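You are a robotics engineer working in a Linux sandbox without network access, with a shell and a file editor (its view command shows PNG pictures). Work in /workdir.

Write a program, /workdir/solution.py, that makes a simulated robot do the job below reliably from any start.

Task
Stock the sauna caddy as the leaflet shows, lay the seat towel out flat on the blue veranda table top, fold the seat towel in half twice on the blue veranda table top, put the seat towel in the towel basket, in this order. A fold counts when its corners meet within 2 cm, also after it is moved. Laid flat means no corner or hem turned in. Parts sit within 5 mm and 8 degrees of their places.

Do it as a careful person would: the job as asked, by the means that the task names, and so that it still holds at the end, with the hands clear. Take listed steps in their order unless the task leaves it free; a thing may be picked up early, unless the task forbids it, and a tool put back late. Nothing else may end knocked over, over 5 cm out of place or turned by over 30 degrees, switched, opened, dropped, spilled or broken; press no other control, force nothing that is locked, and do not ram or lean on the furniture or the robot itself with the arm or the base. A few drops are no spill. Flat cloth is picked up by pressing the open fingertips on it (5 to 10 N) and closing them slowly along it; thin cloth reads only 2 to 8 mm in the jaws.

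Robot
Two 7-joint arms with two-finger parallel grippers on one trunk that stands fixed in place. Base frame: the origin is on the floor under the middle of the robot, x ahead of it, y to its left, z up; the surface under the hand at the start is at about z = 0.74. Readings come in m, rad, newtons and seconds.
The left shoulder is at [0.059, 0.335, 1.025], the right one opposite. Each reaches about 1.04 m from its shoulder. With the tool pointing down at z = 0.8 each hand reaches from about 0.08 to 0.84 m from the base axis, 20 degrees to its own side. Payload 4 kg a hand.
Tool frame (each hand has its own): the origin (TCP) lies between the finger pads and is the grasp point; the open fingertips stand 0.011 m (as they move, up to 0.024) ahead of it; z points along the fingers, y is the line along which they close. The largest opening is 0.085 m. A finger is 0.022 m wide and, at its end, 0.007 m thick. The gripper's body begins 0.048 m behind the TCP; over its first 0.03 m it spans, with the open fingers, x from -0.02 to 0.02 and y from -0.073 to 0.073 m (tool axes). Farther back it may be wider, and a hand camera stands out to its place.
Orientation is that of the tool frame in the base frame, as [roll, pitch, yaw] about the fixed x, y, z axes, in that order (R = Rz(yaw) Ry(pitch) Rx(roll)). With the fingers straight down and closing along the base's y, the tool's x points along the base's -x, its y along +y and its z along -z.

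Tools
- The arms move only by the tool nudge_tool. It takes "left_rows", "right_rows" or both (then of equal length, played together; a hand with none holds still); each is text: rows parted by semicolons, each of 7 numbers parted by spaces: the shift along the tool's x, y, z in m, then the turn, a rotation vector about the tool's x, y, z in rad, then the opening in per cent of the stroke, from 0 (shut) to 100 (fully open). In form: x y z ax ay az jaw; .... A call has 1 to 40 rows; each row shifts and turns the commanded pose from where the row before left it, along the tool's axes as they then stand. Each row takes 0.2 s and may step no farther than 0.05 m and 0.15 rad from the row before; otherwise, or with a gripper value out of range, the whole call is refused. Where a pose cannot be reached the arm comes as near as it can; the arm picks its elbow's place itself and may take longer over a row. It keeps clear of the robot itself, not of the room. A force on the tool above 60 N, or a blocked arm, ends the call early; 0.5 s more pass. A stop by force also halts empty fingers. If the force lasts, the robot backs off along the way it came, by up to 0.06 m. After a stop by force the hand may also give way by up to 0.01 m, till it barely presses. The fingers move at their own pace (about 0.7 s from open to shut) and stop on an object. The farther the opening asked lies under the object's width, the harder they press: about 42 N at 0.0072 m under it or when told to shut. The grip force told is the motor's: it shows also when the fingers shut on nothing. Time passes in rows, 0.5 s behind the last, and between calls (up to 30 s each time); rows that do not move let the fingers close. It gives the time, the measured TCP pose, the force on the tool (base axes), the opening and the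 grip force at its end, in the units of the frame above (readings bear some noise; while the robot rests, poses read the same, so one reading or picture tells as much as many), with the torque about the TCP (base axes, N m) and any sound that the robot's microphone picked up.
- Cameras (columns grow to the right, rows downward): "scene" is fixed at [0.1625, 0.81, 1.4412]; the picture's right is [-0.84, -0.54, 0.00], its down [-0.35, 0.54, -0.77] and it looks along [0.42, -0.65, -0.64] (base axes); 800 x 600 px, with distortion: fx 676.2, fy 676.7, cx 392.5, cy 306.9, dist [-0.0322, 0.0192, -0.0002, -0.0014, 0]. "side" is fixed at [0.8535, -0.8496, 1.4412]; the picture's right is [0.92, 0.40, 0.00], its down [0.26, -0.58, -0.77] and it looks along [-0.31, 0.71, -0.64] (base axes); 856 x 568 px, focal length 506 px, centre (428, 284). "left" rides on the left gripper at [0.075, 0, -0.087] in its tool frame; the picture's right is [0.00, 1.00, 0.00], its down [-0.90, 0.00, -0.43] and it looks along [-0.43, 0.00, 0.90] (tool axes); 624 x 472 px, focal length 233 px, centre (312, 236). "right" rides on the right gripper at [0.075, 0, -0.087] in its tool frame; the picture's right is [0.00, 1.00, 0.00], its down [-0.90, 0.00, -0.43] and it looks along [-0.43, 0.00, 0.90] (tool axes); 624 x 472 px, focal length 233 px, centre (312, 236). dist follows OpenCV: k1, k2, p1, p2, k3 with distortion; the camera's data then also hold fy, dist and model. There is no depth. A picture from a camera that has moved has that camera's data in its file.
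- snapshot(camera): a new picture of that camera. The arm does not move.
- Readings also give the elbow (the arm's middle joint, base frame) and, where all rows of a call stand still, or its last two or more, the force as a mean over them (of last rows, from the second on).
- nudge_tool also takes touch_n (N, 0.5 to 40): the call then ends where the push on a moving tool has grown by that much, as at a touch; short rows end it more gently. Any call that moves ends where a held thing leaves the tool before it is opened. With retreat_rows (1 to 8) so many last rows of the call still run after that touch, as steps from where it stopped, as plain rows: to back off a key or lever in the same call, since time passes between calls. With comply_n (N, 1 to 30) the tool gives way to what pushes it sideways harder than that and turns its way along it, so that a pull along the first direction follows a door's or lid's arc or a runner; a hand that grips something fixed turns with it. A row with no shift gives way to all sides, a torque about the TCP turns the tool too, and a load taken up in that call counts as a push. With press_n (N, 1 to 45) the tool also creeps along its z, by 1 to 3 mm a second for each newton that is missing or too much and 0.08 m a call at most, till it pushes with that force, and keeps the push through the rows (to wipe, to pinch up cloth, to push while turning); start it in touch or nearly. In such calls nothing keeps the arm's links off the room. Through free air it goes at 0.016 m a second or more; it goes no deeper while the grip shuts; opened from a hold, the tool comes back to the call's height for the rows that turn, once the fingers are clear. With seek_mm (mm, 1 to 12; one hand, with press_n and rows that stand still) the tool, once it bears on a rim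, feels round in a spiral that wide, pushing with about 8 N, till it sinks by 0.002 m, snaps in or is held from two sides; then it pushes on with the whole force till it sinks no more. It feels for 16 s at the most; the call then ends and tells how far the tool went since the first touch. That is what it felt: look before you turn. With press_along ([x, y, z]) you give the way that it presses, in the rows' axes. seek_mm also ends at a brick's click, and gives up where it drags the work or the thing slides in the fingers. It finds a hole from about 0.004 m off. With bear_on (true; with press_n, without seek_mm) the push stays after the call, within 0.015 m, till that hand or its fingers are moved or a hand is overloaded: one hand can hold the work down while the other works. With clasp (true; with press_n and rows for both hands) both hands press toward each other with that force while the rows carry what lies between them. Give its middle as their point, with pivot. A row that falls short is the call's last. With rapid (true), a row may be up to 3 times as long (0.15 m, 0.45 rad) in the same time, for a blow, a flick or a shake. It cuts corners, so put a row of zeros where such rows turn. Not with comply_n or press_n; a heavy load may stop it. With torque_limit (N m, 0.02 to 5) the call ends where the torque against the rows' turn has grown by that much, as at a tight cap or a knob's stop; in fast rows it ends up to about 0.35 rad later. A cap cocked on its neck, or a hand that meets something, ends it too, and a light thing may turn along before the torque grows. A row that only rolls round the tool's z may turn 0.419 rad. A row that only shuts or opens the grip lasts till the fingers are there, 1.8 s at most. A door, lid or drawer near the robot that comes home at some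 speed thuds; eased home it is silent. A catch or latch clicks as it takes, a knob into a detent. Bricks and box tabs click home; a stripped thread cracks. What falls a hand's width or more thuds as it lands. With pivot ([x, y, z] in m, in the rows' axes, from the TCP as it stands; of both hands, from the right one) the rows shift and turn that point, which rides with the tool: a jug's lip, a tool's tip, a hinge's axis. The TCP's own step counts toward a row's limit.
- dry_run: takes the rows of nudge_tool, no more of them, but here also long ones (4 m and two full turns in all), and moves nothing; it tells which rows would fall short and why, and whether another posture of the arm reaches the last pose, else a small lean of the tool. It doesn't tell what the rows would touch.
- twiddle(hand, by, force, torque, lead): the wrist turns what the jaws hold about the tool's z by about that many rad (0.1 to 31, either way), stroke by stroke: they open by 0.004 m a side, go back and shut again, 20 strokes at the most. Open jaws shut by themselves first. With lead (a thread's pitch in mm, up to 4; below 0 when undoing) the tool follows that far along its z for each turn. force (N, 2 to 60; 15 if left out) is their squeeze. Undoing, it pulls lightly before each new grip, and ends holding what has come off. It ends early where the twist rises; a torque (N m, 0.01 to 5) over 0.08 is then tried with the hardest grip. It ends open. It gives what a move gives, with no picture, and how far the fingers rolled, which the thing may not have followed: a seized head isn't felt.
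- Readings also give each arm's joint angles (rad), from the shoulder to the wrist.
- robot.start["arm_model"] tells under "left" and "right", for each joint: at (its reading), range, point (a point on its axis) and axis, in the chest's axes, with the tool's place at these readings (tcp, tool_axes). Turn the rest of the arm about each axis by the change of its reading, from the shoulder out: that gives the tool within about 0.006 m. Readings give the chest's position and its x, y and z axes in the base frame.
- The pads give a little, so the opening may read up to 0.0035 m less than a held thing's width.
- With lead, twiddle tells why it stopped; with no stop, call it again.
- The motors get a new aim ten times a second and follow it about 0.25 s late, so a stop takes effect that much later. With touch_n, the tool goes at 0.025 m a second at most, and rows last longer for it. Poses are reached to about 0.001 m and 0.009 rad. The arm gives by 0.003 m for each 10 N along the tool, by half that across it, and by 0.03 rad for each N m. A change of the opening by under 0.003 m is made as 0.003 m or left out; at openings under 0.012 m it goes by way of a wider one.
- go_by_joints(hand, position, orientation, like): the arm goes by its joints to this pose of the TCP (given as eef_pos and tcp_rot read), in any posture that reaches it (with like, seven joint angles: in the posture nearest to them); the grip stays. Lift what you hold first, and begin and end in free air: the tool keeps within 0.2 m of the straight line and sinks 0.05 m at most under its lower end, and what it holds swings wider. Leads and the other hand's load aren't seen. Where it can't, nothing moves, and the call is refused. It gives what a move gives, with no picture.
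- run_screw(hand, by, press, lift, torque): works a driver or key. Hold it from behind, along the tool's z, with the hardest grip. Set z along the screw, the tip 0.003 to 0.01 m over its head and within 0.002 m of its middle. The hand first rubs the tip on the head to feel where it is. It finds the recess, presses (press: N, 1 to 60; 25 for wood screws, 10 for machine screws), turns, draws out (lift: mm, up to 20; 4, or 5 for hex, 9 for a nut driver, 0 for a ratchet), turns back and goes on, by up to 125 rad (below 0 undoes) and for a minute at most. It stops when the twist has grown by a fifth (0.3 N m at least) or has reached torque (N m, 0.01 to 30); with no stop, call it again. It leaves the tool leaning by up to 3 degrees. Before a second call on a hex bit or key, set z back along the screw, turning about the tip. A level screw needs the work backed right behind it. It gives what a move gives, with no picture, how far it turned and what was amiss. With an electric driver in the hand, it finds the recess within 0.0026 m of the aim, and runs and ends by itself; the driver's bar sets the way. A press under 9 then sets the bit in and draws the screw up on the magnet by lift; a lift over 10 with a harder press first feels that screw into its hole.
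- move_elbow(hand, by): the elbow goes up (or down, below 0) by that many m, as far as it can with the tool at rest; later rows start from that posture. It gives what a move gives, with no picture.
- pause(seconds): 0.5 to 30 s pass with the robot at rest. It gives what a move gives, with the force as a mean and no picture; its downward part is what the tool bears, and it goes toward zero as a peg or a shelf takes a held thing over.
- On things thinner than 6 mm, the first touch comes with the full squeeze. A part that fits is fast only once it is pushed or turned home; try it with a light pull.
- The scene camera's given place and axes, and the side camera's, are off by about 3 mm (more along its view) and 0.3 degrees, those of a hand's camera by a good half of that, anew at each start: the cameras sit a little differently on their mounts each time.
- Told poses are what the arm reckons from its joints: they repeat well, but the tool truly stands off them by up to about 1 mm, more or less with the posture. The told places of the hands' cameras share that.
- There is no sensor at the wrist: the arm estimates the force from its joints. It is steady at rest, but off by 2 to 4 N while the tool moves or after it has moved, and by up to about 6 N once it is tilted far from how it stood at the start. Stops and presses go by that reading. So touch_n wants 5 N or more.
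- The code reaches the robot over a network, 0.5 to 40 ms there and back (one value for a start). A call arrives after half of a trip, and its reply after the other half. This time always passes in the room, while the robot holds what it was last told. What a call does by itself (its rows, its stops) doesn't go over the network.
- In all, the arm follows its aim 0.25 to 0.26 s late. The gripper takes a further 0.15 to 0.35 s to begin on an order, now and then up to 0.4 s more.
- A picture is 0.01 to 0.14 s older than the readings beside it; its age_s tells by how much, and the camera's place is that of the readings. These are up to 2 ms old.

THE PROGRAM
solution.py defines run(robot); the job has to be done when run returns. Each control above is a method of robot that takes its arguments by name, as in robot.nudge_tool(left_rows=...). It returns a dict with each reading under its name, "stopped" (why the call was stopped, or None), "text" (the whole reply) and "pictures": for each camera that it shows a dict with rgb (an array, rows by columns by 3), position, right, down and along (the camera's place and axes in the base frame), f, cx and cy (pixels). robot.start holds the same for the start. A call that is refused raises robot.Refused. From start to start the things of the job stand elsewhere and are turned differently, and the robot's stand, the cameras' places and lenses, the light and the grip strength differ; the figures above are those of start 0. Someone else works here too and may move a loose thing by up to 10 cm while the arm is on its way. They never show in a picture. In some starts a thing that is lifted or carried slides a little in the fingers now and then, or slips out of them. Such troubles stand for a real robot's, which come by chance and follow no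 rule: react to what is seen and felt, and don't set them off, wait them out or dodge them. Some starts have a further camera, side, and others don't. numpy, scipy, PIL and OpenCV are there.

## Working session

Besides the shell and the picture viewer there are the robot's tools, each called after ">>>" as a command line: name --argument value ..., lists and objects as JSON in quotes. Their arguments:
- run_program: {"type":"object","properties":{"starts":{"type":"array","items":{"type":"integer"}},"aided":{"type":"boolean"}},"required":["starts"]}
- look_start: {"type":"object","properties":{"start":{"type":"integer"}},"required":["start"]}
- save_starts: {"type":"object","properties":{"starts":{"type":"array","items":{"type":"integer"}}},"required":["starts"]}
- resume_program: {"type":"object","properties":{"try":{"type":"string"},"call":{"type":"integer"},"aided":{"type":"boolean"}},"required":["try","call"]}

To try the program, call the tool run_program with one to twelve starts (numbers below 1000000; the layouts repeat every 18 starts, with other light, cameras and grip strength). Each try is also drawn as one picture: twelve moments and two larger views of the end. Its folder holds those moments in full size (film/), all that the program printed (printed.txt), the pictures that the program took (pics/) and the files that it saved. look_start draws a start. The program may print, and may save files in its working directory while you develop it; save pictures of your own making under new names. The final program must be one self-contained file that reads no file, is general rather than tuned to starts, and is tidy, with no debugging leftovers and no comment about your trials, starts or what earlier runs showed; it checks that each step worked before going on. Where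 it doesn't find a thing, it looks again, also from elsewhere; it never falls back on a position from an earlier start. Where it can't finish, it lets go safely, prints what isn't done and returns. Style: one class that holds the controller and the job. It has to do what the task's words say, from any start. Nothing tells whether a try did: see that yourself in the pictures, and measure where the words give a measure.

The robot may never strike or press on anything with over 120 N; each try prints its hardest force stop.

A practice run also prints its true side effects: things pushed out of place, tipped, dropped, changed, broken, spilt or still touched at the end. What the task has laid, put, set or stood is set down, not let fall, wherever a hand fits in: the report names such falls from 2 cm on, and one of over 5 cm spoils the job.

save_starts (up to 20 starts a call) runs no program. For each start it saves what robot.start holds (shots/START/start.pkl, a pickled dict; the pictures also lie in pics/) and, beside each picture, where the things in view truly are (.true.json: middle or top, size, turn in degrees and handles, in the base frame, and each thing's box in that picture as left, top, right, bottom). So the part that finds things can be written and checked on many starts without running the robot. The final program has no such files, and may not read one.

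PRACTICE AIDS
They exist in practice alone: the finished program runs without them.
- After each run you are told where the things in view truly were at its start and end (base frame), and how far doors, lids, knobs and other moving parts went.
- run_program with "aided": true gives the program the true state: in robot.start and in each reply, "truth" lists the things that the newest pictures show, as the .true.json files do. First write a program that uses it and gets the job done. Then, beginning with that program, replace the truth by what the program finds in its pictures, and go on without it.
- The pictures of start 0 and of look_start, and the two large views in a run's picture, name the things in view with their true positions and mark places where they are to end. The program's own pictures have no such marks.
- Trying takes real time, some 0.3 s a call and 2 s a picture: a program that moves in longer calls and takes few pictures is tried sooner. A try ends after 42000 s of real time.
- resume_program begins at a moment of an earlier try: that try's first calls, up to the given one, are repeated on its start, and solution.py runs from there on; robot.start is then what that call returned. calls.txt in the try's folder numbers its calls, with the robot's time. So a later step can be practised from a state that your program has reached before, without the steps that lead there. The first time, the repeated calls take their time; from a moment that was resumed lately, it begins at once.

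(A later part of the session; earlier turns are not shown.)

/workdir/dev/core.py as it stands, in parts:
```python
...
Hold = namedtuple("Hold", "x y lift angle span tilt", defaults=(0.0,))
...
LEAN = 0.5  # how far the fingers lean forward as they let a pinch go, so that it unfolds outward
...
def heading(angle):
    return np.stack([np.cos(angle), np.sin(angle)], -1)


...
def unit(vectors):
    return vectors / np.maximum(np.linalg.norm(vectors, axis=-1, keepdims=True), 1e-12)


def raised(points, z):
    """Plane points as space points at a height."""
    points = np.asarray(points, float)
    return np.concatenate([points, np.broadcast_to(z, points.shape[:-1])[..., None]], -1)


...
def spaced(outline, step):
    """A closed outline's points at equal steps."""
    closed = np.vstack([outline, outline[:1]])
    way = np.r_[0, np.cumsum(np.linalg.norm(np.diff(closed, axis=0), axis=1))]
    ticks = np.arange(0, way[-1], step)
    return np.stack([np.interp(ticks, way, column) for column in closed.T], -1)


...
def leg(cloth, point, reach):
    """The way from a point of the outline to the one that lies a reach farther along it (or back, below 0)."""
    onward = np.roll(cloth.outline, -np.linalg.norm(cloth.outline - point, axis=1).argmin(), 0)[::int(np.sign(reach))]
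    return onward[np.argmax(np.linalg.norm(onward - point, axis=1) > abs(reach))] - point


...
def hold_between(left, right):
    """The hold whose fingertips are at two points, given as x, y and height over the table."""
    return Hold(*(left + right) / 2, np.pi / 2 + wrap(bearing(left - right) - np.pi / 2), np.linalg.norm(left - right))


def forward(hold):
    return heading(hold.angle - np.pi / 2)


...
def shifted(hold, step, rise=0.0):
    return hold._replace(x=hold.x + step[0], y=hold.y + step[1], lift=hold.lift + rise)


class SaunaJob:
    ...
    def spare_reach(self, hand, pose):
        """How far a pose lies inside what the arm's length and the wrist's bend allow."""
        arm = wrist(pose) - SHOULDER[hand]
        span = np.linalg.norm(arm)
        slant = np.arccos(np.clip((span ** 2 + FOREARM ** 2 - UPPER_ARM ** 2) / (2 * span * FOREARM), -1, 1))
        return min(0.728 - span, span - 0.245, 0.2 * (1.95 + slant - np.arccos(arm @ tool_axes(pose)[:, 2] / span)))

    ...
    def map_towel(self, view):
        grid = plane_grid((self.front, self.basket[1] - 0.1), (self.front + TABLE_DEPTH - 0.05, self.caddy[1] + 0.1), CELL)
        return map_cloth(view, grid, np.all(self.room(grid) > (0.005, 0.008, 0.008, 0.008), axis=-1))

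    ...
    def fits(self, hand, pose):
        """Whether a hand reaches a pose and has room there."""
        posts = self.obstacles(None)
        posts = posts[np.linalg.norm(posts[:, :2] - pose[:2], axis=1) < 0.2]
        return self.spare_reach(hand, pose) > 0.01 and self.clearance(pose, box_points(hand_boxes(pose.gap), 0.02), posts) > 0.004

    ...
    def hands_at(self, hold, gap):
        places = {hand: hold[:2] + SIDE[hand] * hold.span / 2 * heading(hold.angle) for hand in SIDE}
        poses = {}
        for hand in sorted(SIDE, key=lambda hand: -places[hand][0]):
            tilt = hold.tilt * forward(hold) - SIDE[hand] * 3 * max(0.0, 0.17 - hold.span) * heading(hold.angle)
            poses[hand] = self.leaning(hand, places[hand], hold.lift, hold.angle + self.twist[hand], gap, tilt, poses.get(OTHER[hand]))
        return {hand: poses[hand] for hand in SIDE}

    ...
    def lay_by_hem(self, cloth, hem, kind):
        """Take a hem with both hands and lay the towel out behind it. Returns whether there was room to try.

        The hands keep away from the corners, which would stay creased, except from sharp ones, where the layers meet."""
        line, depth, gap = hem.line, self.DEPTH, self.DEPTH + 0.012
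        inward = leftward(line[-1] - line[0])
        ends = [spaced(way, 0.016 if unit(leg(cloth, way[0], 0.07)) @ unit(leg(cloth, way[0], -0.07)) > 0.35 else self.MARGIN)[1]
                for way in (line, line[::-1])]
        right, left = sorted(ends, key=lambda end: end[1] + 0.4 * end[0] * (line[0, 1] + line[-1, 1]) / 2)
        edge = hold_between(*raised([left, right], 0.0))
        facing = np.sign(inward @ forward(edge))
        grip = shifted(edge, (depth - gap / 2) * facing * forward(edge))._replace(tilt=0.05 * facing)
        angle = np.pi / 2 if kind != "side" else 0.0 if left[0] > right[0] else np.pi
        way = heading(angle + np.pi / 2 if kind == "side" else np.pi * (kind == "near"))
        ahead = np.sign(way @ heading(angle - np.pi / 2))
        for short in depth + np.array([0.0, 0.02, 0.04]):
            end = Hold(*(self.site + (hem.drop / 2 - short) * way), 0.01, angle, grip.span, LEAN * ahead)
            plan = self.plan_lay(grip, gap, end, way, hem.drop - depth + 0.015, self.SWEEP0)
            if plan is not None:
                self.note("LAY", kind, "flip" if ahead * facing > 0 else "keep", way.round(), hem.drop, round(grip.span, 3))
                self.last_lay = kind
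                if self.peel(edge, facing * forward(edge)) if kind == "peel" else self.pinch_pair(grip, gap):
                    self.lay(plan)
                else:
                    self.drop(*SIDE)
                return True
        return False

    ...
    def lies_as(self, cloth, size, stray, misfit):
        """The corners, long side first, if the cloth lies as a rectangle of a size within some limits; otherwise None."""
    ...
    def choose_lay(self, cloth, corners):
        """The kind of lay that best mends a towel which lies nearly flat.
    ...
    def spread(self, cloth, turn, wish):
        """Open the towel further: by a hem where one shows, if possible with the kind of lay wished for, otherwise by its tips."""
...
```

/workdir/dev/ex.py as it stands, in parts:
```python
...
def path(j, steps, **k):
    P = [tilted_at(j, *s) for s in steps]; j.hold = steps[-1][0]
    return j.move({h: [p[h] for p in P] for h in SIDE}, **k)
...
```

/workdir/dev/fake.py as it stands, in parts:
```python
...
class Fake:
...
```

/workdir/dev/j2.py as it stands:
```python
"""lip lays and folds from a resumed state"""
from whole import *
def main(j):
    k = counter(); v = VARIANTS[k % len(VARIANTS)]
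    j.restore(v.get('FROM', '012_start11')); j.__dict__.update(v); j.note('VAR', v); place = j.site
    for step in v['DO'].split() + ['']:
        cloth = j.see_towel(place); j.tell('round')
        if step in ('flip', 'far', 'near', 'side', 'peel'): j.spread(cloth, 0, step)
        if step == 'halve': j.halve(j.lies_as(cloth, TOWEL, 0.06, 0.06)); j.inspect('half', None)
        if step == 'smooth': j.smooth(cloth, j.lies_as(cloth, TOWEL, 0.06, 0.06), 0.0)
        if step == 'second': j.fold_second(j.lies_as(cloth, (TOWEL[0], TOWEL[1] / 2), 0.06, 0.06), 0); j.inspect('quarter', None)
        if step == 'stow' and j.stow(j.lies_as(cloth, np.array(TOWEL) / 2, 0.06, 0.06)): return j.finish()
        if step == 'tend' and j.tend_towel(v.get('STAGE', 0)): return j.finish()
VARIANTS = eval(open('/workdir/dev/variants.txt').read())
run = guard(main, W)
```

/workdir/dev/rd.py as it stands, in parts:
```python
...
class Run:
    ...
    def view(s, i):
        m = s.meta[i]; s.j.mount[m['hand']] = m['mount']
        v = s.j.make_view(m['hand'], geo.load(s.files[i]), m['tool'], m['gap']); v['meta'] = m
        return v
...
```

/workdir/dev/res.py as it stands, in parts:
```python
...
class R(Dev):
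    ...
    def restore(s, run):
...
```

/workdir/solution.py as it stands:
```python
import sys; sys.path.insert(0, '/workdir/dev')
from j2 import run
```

```bash
cd /workdir/dev; cat > /tmp/nr.py <<'E'
import sys,os; sys.path.insert(0,'/workdir/dev'); os.chdir('/tmp')
from fake import *
import res, whole, re
res.R.true_corners=lambda s,*a: np.array([[324,-54,741],[326,-56,756],[653,-54,760],[660,-50,747]])/1000
res.R.save=lambda s:None
for arg in sys.argv[1:]:
    name,v=arg.split(':'); r=Run(name)
    j=whole.W(Fake()); j.restore(name)
    print('==',arg,'front',j.front,'site',j.site,'basket',j.basket,'caddy',j.caddy)
    cloth=j.map_towel(r.view(int(v)))
    old=j.choose_twist
    def ct(holds,gap):
        ok=old(holds,gap)
        if not ok:
            for hand in SIDE:
                line=[]
                for halves in range(-1,4):
                    j.twist={h:SIDE[h]*np.pi*halves for h in SIDE}
                    poses=[j.hands_at(h,gap)[hand] for h in holds]
                    line.append(''.join('s' if abs(p.yaw-h.angle-j.twist[hand])>=.5 else 'r' if j.spare_reach(hand,p)<=.01 else 'o' if not j.fits(hand,p) else '.' for p,h in zip(poses,holds)))
                print('   ',hand,line)
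        return ok
    j.choose_twist=ct
    j.note=lambda *a: print(*a) if a[0] in('no room','LAY','hems') else None
    j.pinch_pair=lambda *a: False
    j.open_heap=lambda *a: print('HEAP')
    whole_=j.lies_as(cloth,TOWEL,.07,.05)
    j.spread(cloth,0,None if whole_ is None else j.choose_lay(cloth,whole_))
os._exit(0)
E
python3 /tmp/nr.py 084_start19:50 084_start26:100 084_start25:48 084_start18:48 084_start18:53 2>&1 | cut -c1-250
```

```text
== 084_start19:50 front 0.3220000000000002 site [ 0.535 -0.06 ] basket [ 0.6163 -0.4367  0.0215] caddy [0.5602 0.3899 5.7929]
hems None [([[0.673, 0.228], [0.451, 0.098]], 0.6, 'side'), ([[0.673, 0.228], [0.44, -0.012]], 0.5, 'side'), ([[0.64, 0.221], [0.44, -0.012]], 0.33, 'side')]
    left ['sssssssss', '.........', '.........', 'sssssssss', 'sssssssss']
    right ['sssssssss', '.........', '.........', 'sssssssss', 'sssssssss']
no room [0.569 0.154 0.    0.577 0.139 0.05 ] [ 0.535  0.109  0.01   0.     0.139 -0.5  ]
    left ['sssssssss', '.........', '.........', 'sssssssss', 'sssssssss']
    right ['sssssssss', '.........', '.........', 'sssssssss', 'sssssssss']
no room [0.569 0.154 0.    0.577 0.139 0.05 ] [ 0.535  0.089  0.01   0.     0.139 -0.5  ]
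    left ['sssssssss', '.........', '.........', 'sssssssss', 'sssssssss']
    right ['sssssssss', '.........', '.........', 'sssssssss', 'sssssssss']
no room [0.569 0.154 0.    0.577 0.139 0.05 ] [ 0.535  0.069  0.01   0.     0.139 -0.5  ]
LAY side keep [0. 1.] 0.43 0.231
== 084_start26:100 front 0.27400000000000013 site [0.48  0.015] basket [ 0.4653 -0.4237 -0.286 ] caddy [0.5091 0.4278 4.7284]
hems side [([[0.647, 0.234], [0.354, 0.252]], 1.81, 'side'), ([[0.349, -0.182], [0.641, -0.189]], 1.71, 'side'), ([[0.349, -0.182], [0.634, -0.183]], 1.69, 'side')]
    left ['sssssssss', '.........', '.........', 'sssssssss', 'sssssssss']
    right ['sssssssss', '.........', '.........', 'sssssssss', 'sssssssss']
no room [ 0.5    0.228  0.    -0.08   0.177  0.05 ] [ 0.48   0.184  0.01   0.     0.177 -0.5  ]
    left ['sssssssss', '.........', '.........', 'sssssssss', 'sssssssss']
    right ['sssssssss', '.........', '.........', 'sssssssss', 'sssssssss']
no room [ 0.5    0.228  0.    -0.08   0.177  0.05 ] [ 0.48   0.164  0.01   0.     0.177 -0.5  ]
    left ['sssssssss', '.........', '.........', 'sssssssss', 'sssssssss']
    right ['sssssssss', '.........', '.........', 'sssssssss', 'sssssssss']
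no room [ 0.5    0.228  0.    -0.08   0.177  0.05 ] [ 0.48   0.144  0.01   0.     0.177 -0.5  ]
    left ['.........', '.........', 'sssssssss', 'sssssssss', 'sssssssss']
    right ['sssssssss', 'sssssssss', '.........', '.........', 'sssssssss']
no room [ 0.496 -0.165  0.     3.15   0.175  0.05 ] [ 0.48  -0.154  0.01   3.142  0.175 -0.5  ]
    left ['.........', '.........', 'sssssssss', 'sssssssss', 'sssssssss']
    right ['sssssssss', 'sssssssss', '.........', '.........', 'sssssssss']
no room [ 0.496 -0.165  0.     3.15   0.175  0.05 ] [ 0.48  -0.134  0.01   3.142  0.175 -0.5  ]
    left ['.........', '.........', 'sssssssss', 'sssssssss', 'sssssssss']
    right ['sssssssss', 'sssssssss', '.........', '.........', 'sssssssss']
no room [ 0.496 -0.165  0.     3.15   0.175  0.05 ] [ 0.48  -0.114  0.01   3.142  0.175 -0.5  ]
    left ['.........', '.........', 'sssssssss', 'sssssssss', 'sssssssss']
    right ['sssssssss', 'sssssssss', '.........', '.........', 'sssssssss']
no room [ 0.491 -0.165  0.     3.147  0.165  0.05 ] [ 0.48  -0.154  0.01   3.142  0.165 -0.5  ]
    left ['.........', '.........', 'sssssssss', 'sssssssss', 'sssssssss']
    right ['sssssssss', 'sssssssss', '.........', '.........', 'sssssssss']
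no room [ 0.491 -0.165  0.     3.147  0.165  0.05 ] [ 0.48  -0.134  0.01   3.142  0.165 -0.5  ]
    left ['.........', '.........', 'sssssssss', 'sssssssss', 'sssssssss']
    right ['sssssssss', 'sssssssss', '.........', '.........', 'sssssssss']
no room [ 0.491 -0.165  0.     3.147  0.165  0.05 ] [ 0.48  -0.114  0.01   3.142  0.165 -0.5  ]
    left ['.........', '.........', 'sssssssss', 'sssssssss', 'sssssssss']
    right ['sssssssss', 'sssssssss', '.........', '.........', 'sssssssss']
no room [ 0.477  0.228  0.     3.035  0.131 -0.05 ] [ 0.48  -0.154  0.01   3.142  0.131 -0.5  ]
    left ['.........', '.........', 'sssssssss', 'sssssssss', 'sssssssss']
    right ['sssssssss', 'sssssssss', '.........', '.........', 'sssssssss']
no room [ 0.477  0.228  0.     3.035  0.131 -0.05 ] [ 0.48  -0.134  0.01   3.142  0.131 -0.5  ]
    left ['.........', '.........', 'sssssssss', 'sssssssss', 'sssssssss']
    right ['sssssssss', 'sssssssss', '.........', '.........', 'sssssssss']
no room [ 0.477  0.228  0.     3.035  0.131 -0.05 ] [ 0.48  -0.114  0.01   3.142  0.131 -0.5  ]
    left ['.........', '.........', 'sssssssss', 'sssssssss', 'sssssssss']
    right ['sssssssss', 'sssssssss', '.........', '.........', 'sssssssss']
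no room [ 0.477 -0.166  0.     3.136  0.135  0.05 ] [ 0.48  -0.154  0.01   3.142  0.135 -0.5  ]
    left ['.........', '.........', 'sssssssss', 'sssssssss', 'sssssssss']
    right ['sssssssss', 'sssssssss', '.........', '.........', 'sssssssss']
no room [ 0.477 -0.166  0.     3.136  0.135  0.05 ] [ 0.48  -0.134  0.01   3.142  0.135 -0.5  ]
    left ['.........', '.........', 'sssssssss', 'sssssssss', 'sssssssss']
    right ['sssssssss', 'sssssssss', '.........', '.........', 'sssssssss']
no room [ 0.477 -0.166  0.     3.136  0.135  0.05 ] [ 0.48  -0.114  0.01   3.142  0.135 -0.5  ]
    left ['ssssssssss', 'o.........', 'o.........', 'ssssssssss', 'ssssssssss']
    right ['ssssssssss', 'ssssssssss', '..........', '..........', 'ssssssssss']
no room [ 0.629  0.022  0.     1.552  0.304 -0.05 ] [0.599 0.015 0.01  1.571 0.304 0.5  ]
    left ['ssssssssss', 'o.........', 'o.........', 'ssssssssss', 'ssssssssss']
    right ['ssssssssss', 'ssssssssss', '..........', '..........', 'ssssssssss']
no room [ 0.629  0.022  0.     1.552  0.304 -0.05 ] [0.579 0.015 0.01  1.571 0.304 0.5  ]
    left ['ssssssssss', 'o.........', 'o.........', 'ssssssssss', 'ssssssssss']
    right ['ssssssssss', 'ssssssssss', '..........', '..........', 'ssssssssss']
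no room [ 0.629  0.022  0.     1.552  0.304 -0.05 ] [0.559 0.015 0.01  1.571 0.304 0.5  ]
LAY far keep [1. 0.] 0.33 0.277
== 084_start25:48 front 0.22300000000000011 site [0.465 0.025] basket [ 0.5068 -0.3847  0.054 ] caddy [0.4424 0.3982 4.6951]
hems None [([[0.501, 0.204], [0.342, 0.019]], 0.27, 'side')]
    left ['sssssssss', '.........', '.........', 'sssssssss', 'sssssssss']
    right ['sssssssss', '.........', '.........', 'sssssssss', 'sssssssss']
no room [0.414 0.117 0.    0.834 0.137 0.05 ] [ 0.465  0.194  0.01   0.     0.137 -0.5  ]
    left ['sssssssss', '.........', '.........', 'sssssssss', 'sssssssss']
    right ['sssssssss', '.........', '.........', 'sssssssss', 'sssssssss']
no room [0.414 0.117 0.    0.834 0.137 0.05 ] [ 0.465  0.174  0.01   0.     0.137 -0.5  ]
    left ['sssssssss', '.........', '.........', 'sssssssss', 'sssssssss']
    right ['sssssssss', '.........', '.........', 'sssssssss', 'sssssssss']
no room [0.414 0.117 0.    0.834 0.137 0.05 ] [ 0.465  0.154  0.01   0.     0.137 -0.5  ]
HEAP
== 084_start18:48 front 0.3730000000000002 site [0.59 0.  ] basket [ 0.5908 -0.4182 -0.001 ] caddy [0.6226 0.3962 4.59  ]
hems None [([[0.543, 0.055], [0.691, -0.202]], 0.53, 'side'), ([[0.543, 0.055], [0.711, -0.209]], 0.45, 'side'), ([[0.543, 0.055], [0.647, -0.163]], 0.42, 'side')]
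    left ['ss.......', '.........', '..sssssss', 'sssssssss', 'sssssssss']
    right ['sssssssss', 'sssssssss', '.........', '.........', 'sssssssss']
no room [ 0.638 -0.087  0.     2.102  0.222  0.05 ] [ 0.59  -0.169  0.01   3.142  0.222 -0.5  ]
    left ['ss.......', '.........', '..sssssss', 'sssssssss', 'sssssssss']
    right ['sssssssss', 'sssssssss', '.........', '.........', 'sssssssss']
no room [ 0.638 -0.087  0.     2.102  0.222  0.05 ] [ 0.59  -0.149  0.01   3.142  0.222 -0.5  ]
    left ['ss.......', '.........', '..sssssss', 'sssssssss', 'sssssssss']
    right ['sssssssss', 'sssssssss', '.........', '.........', 'sssssssss']
no room [ 0.638 -0.087  0.     2.102  0.222  0.05 ] [ 0.59  -0.129  0.01   3.142  0.222 -0.5  ]
    left ['ss.......', '.........', '..sssssss', 'sssssssss', 'sssssssss']
    right ['sssssssss', 'sssssssss', '.........', '.........', 'sssssssss']
no room [ 0.646 -0.093  0.     2.135  0.241  0.05 ] [ 0.59  -0.169  0.01   3.142  0.241 -0.5  ]
    left ['ss.......', '.........', '..sssssss', 'sssssssss', 'sssssssss']
    right ['sssssssss', 'sssssssss', '.........', '.........', 'sssssssss']
no room [ 0.646 -0.093  0.     2.135  0.241  0.05 ]
```

```bash
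cd /workdir/dev; cp core.py core_092.py; python3 - <<'E'
s=open('core.py').read()
old=s[s.index("        ends = [spaced(way, 0.016 if unit(leg(cloth, way[0], 0.07))"):s.index("            end = Hold(*(self.site + (hem.drop / 2 - short) * way), 0.01, angle, grip.span, LEAN * ahead)")]
new='''        for margin, short in product((self.MARGIN, 0.035), depth + np.array([0.0, 0.02, 0.04])):
            ends = [spaced(way, 0.016 if unit(leg(cloth, way[0], 0.07)) @ unit(leg(cloth, way[0], -0.07)) > 0.35 else margin)[1]
                    for way in (line, line[::-1])]
            right, left = sorted(ends, key=lambda end: end[1] + 0.4 * end[0] * (line[0, 1] + line[-1, 1]) / 2)
            edge = hold_between(*raised([left, right], 0.0))
            facing = np.sign(inward @ forward(edge))
            grip = shifted(edge, (depth - gap / 2) * facing * forward(edge))._replace(tilt=0.05 * facing)
            angle = np.pi / 2 if kind != "side" else 0.0 if left[0] > right[0] else np.pi
            way = heading(angle + np.pi / 2 if kind == "side" else np.pi * (kind == "near"))
            ahead = np.sign(way @ heading(angle - np.pi / 2))
'''
s=s.replace(old,new); open('core.py','w').write(s)
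E
python3 /tmp/nr.py 084_start19:50 084_start26:100 084_start25:48 084_start18:48 084_start18:53 2>&1 | grep -v "^    " | cut -c1-200
```

```text
== 084_start19:50 front 0.3220000000000002 site [ 0.535 -0.06 ] basket [ 0.6163 -0.4367  0.0215] caddy [0.5602 0.3899 5.7929]
hems None [([[0.673, 0.228], [0.451, 0.098]], 0.6, 'side'), ([[0.673, 0.228], [0.44, -0.012]], 0.5, 'side'), ([[0.64, 0.221], [0.44, -0.012]], 0.33, 'side')]
no room [0.569 0.154 0.    0.577 0.139 0.05 ] [ 0.535  0.109  0.01   0.     0.139 -0.5  ]
no room [0.569 0.154 0.    0.577 0.139 0.05 ] [ 0.535  0.089  0.01   0.     0.139 -0.5  ]
no room [0.569 0.154 0.    0.577 0.139 0.05 ] [ 0.535  0.069  0.01   0.     0.139 -0.5  ]
LAY side keep [0. 1.] 0.43 0.189
== 084_start26:100 front 0.27400000000000013 site [0.48  0.015] basket [ 0.4653 -0.4237 -0.286 ] caddy [0.5091 0.4278 4.7284]
hems side [([[0.647, 0.234], [0.354, 0.252]], 1.81, 'side'), ([[0.349, -0.182], [0.641, -0.189]], 1.71, 'side'), ([[0.349, -0.182], [0.634, -0.183]], 1.69, 'side')]
no room [ 0.5    0.228  0.    -0.08   0.177  0.05 ] [ 0.48   0.184  0.01   0.     0.177 -0.5  ]
no room [ 0.5    0.228  0.    -0.08   0.177  0.05 ] [ 0.48   0.164  0.01   0.     0.177 -0.5  ]
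no room [ 0.5    0.228  0.    -0.08   0.177  0.05 ] [ 0.48   0.144  0.01   0.     0.177 -0.5  ]
LAY side keep [0. 1.] 0.43 0.225
== 084_start25:48 front 0.22300000000000011 site [0.465 0.025] basket [ 0.5068 -0.3847  0.054 ] caddy [0.4424 0.3982 4.6951]
hems None [([[0.501, 0.204], [0.342, 0.019]], 0.27, 'side')]
no room [0.414 0.117 0.    0.834 0.137 0.05 ] [ 0.465  0.194  0.01   0.     0.137 -0.5  ]
no room [0.414 0.117 0.    0.834 0.137 0.05 ] [ 0.465  0.174  0.01   0.     0.137 -0.5  ]
no room [0.414 0.117 0.    0.834 0.137 0.05 ] [ 0.465  0.154  0.01   0.     0.137 -0.5  ]
LAY side keep [0. 1.] 0.43 0.184
== 084_start18:48 front 0.3730000000000002 site [0.59 0.  ] basket [ 0.5908 -0.4182 -0.001 ] caddy [0.6226 0.3962 4.59  ]
hems None [([[0.543, 0.055], [0.691, -0.202]], 0.53, 'side'), ([[0.543, 0.055], [0.711, -0.209]], 0.45, 'side'), ([[0.543, 0.055], [0.647, -0.163]], 0.42, 'side')]
no room [ 0.638 -0.087  0.     2.102  0.222  0.05 ] [ 0.59  -0.169  0.01   3.142  0.222 -0.5  ]
no room [ 0.638 -0.087  0.     2.102  0.222  0.05 ] [ 0.59  -0.149  0.01   3.142  0.222 -0.5  ]
no room [ 0.638 -0.087  0.     2.102  0.222  0.05 ] [ 0.59  -0.129  0.01   3.142  0.222 -0.5  ]
no room [ 0.633 -0.076  0.     2.091  0.246  0.05 ] [ 0.59  -0.169  0.01   3.142  0.246 -0.5  ]
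no room [ 0.633 -0.076  0.     2.091  0.246  0.05 ] [ 0.59  -0.149  0.01   3.142  0.246 -0.5  ]
LAY side keep [-0. -1.] 0.43 0.246
== 084_start18:53 front 0.3730000000000002 site [0.59 0.  ] basket [ 0.5908 -0.4182 -0.001 ] caddy [0.6226 0.3962 4.59  ]
hems None [([[0.745, -0.235], [0.734, 0.05]], 0.74, 'side'), ([[0.749, -0.227], [0.734, 0.05]], 0.7, 'side'), ([[0.745, -0.235], [0.752, 0.004]], 0.5, 'side')]
no room [ 0.731 -0.091  0.     1.523  0.17  -0.05 ] [ 0.59   0.169  0.01   0.     0.17  -0.5  ]
no room [ 0.731 -0.091  0.     1.523  0.17  -0.05 ] [ 0.59   0.149  0.01   0.     0.17  -0.5  ]
no room [ 0.731 -0.091  0.     1.523  0.17  -0.05 ] [ 0.59   0.129  0.01   0.     0.17  -0.5  ]
no room [ 0.729 -0.092  0.     1.565  0.219 -0.05 ] [ 0.59   0.169  0.01   0.     0.219 -0.5  ]
no room [ 0.729 -0.092  0.     1.565  0.219 -0.05 ] [ 0.59   0.149  0.01   0.     0.219 -0.5  ]
no room [ 0.729 -0.092  0.     1.565  0.219 -0.05 ] [ 0.59   0.129  0.01   0.     0.219 -0.5  ]
no room [ 0.732 -0.086  0.     1.525  0.162 -0.05 ] [ 0.59   0.169  0.01   0.     0.162 -0.5  ]
no room [ 0.732 -0.086  0.     1.525  0.162 -0.05 ] [ 0.59   0.149  0.01   0.     0.162 -0.5  ]
no room [ 0.732 -0.086  0.     1.525  0.162 -0.05 ] [ 0.59   0.129  0.01   0.     0.162 -0.5  ]
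no room [ 0.729 -0.087  0.     1.559  0.21  -0.05 ] [ 0.59   0.169  0.01   0.     0.21  -0.5  ]
no room [ 0.729 -0.087  0.     1.559  0.21  -0.05 ] [ 0.59   0.149  0.01   0.     0.21  -0.5  ]
no room [ 0.729 -0.087  0.     1.559  0.21  -0.05 ] [ 0.59   0.129  0.01   0.     0.21  -0.5  ]
no room [ 0.731 -0.115  0.     1.51   0.12  -0.05 ] [ 0.59   0.169  0.01   0.     0.12  -0.5  ]
```

```bash
cd /workdir/dev; sed -i 's/from .* import run/from whole import run/' /workdir/solution.py; echo 0 > count.txt; cat /workdir/solution.py; python3 /tmp/fk3.py 084_start31 2>&1 | tail -5
```

```text
import sys; sys.path.insert(0, '/workdir/dev')
from whole import run
084_start31 42 52 near keep 57 far keep 62 smooth 71 flip flip 76 smooth 85 near keep 90 far keep 95 near keep 100 smooth 109 first 118 second 120 second 125 stow
```

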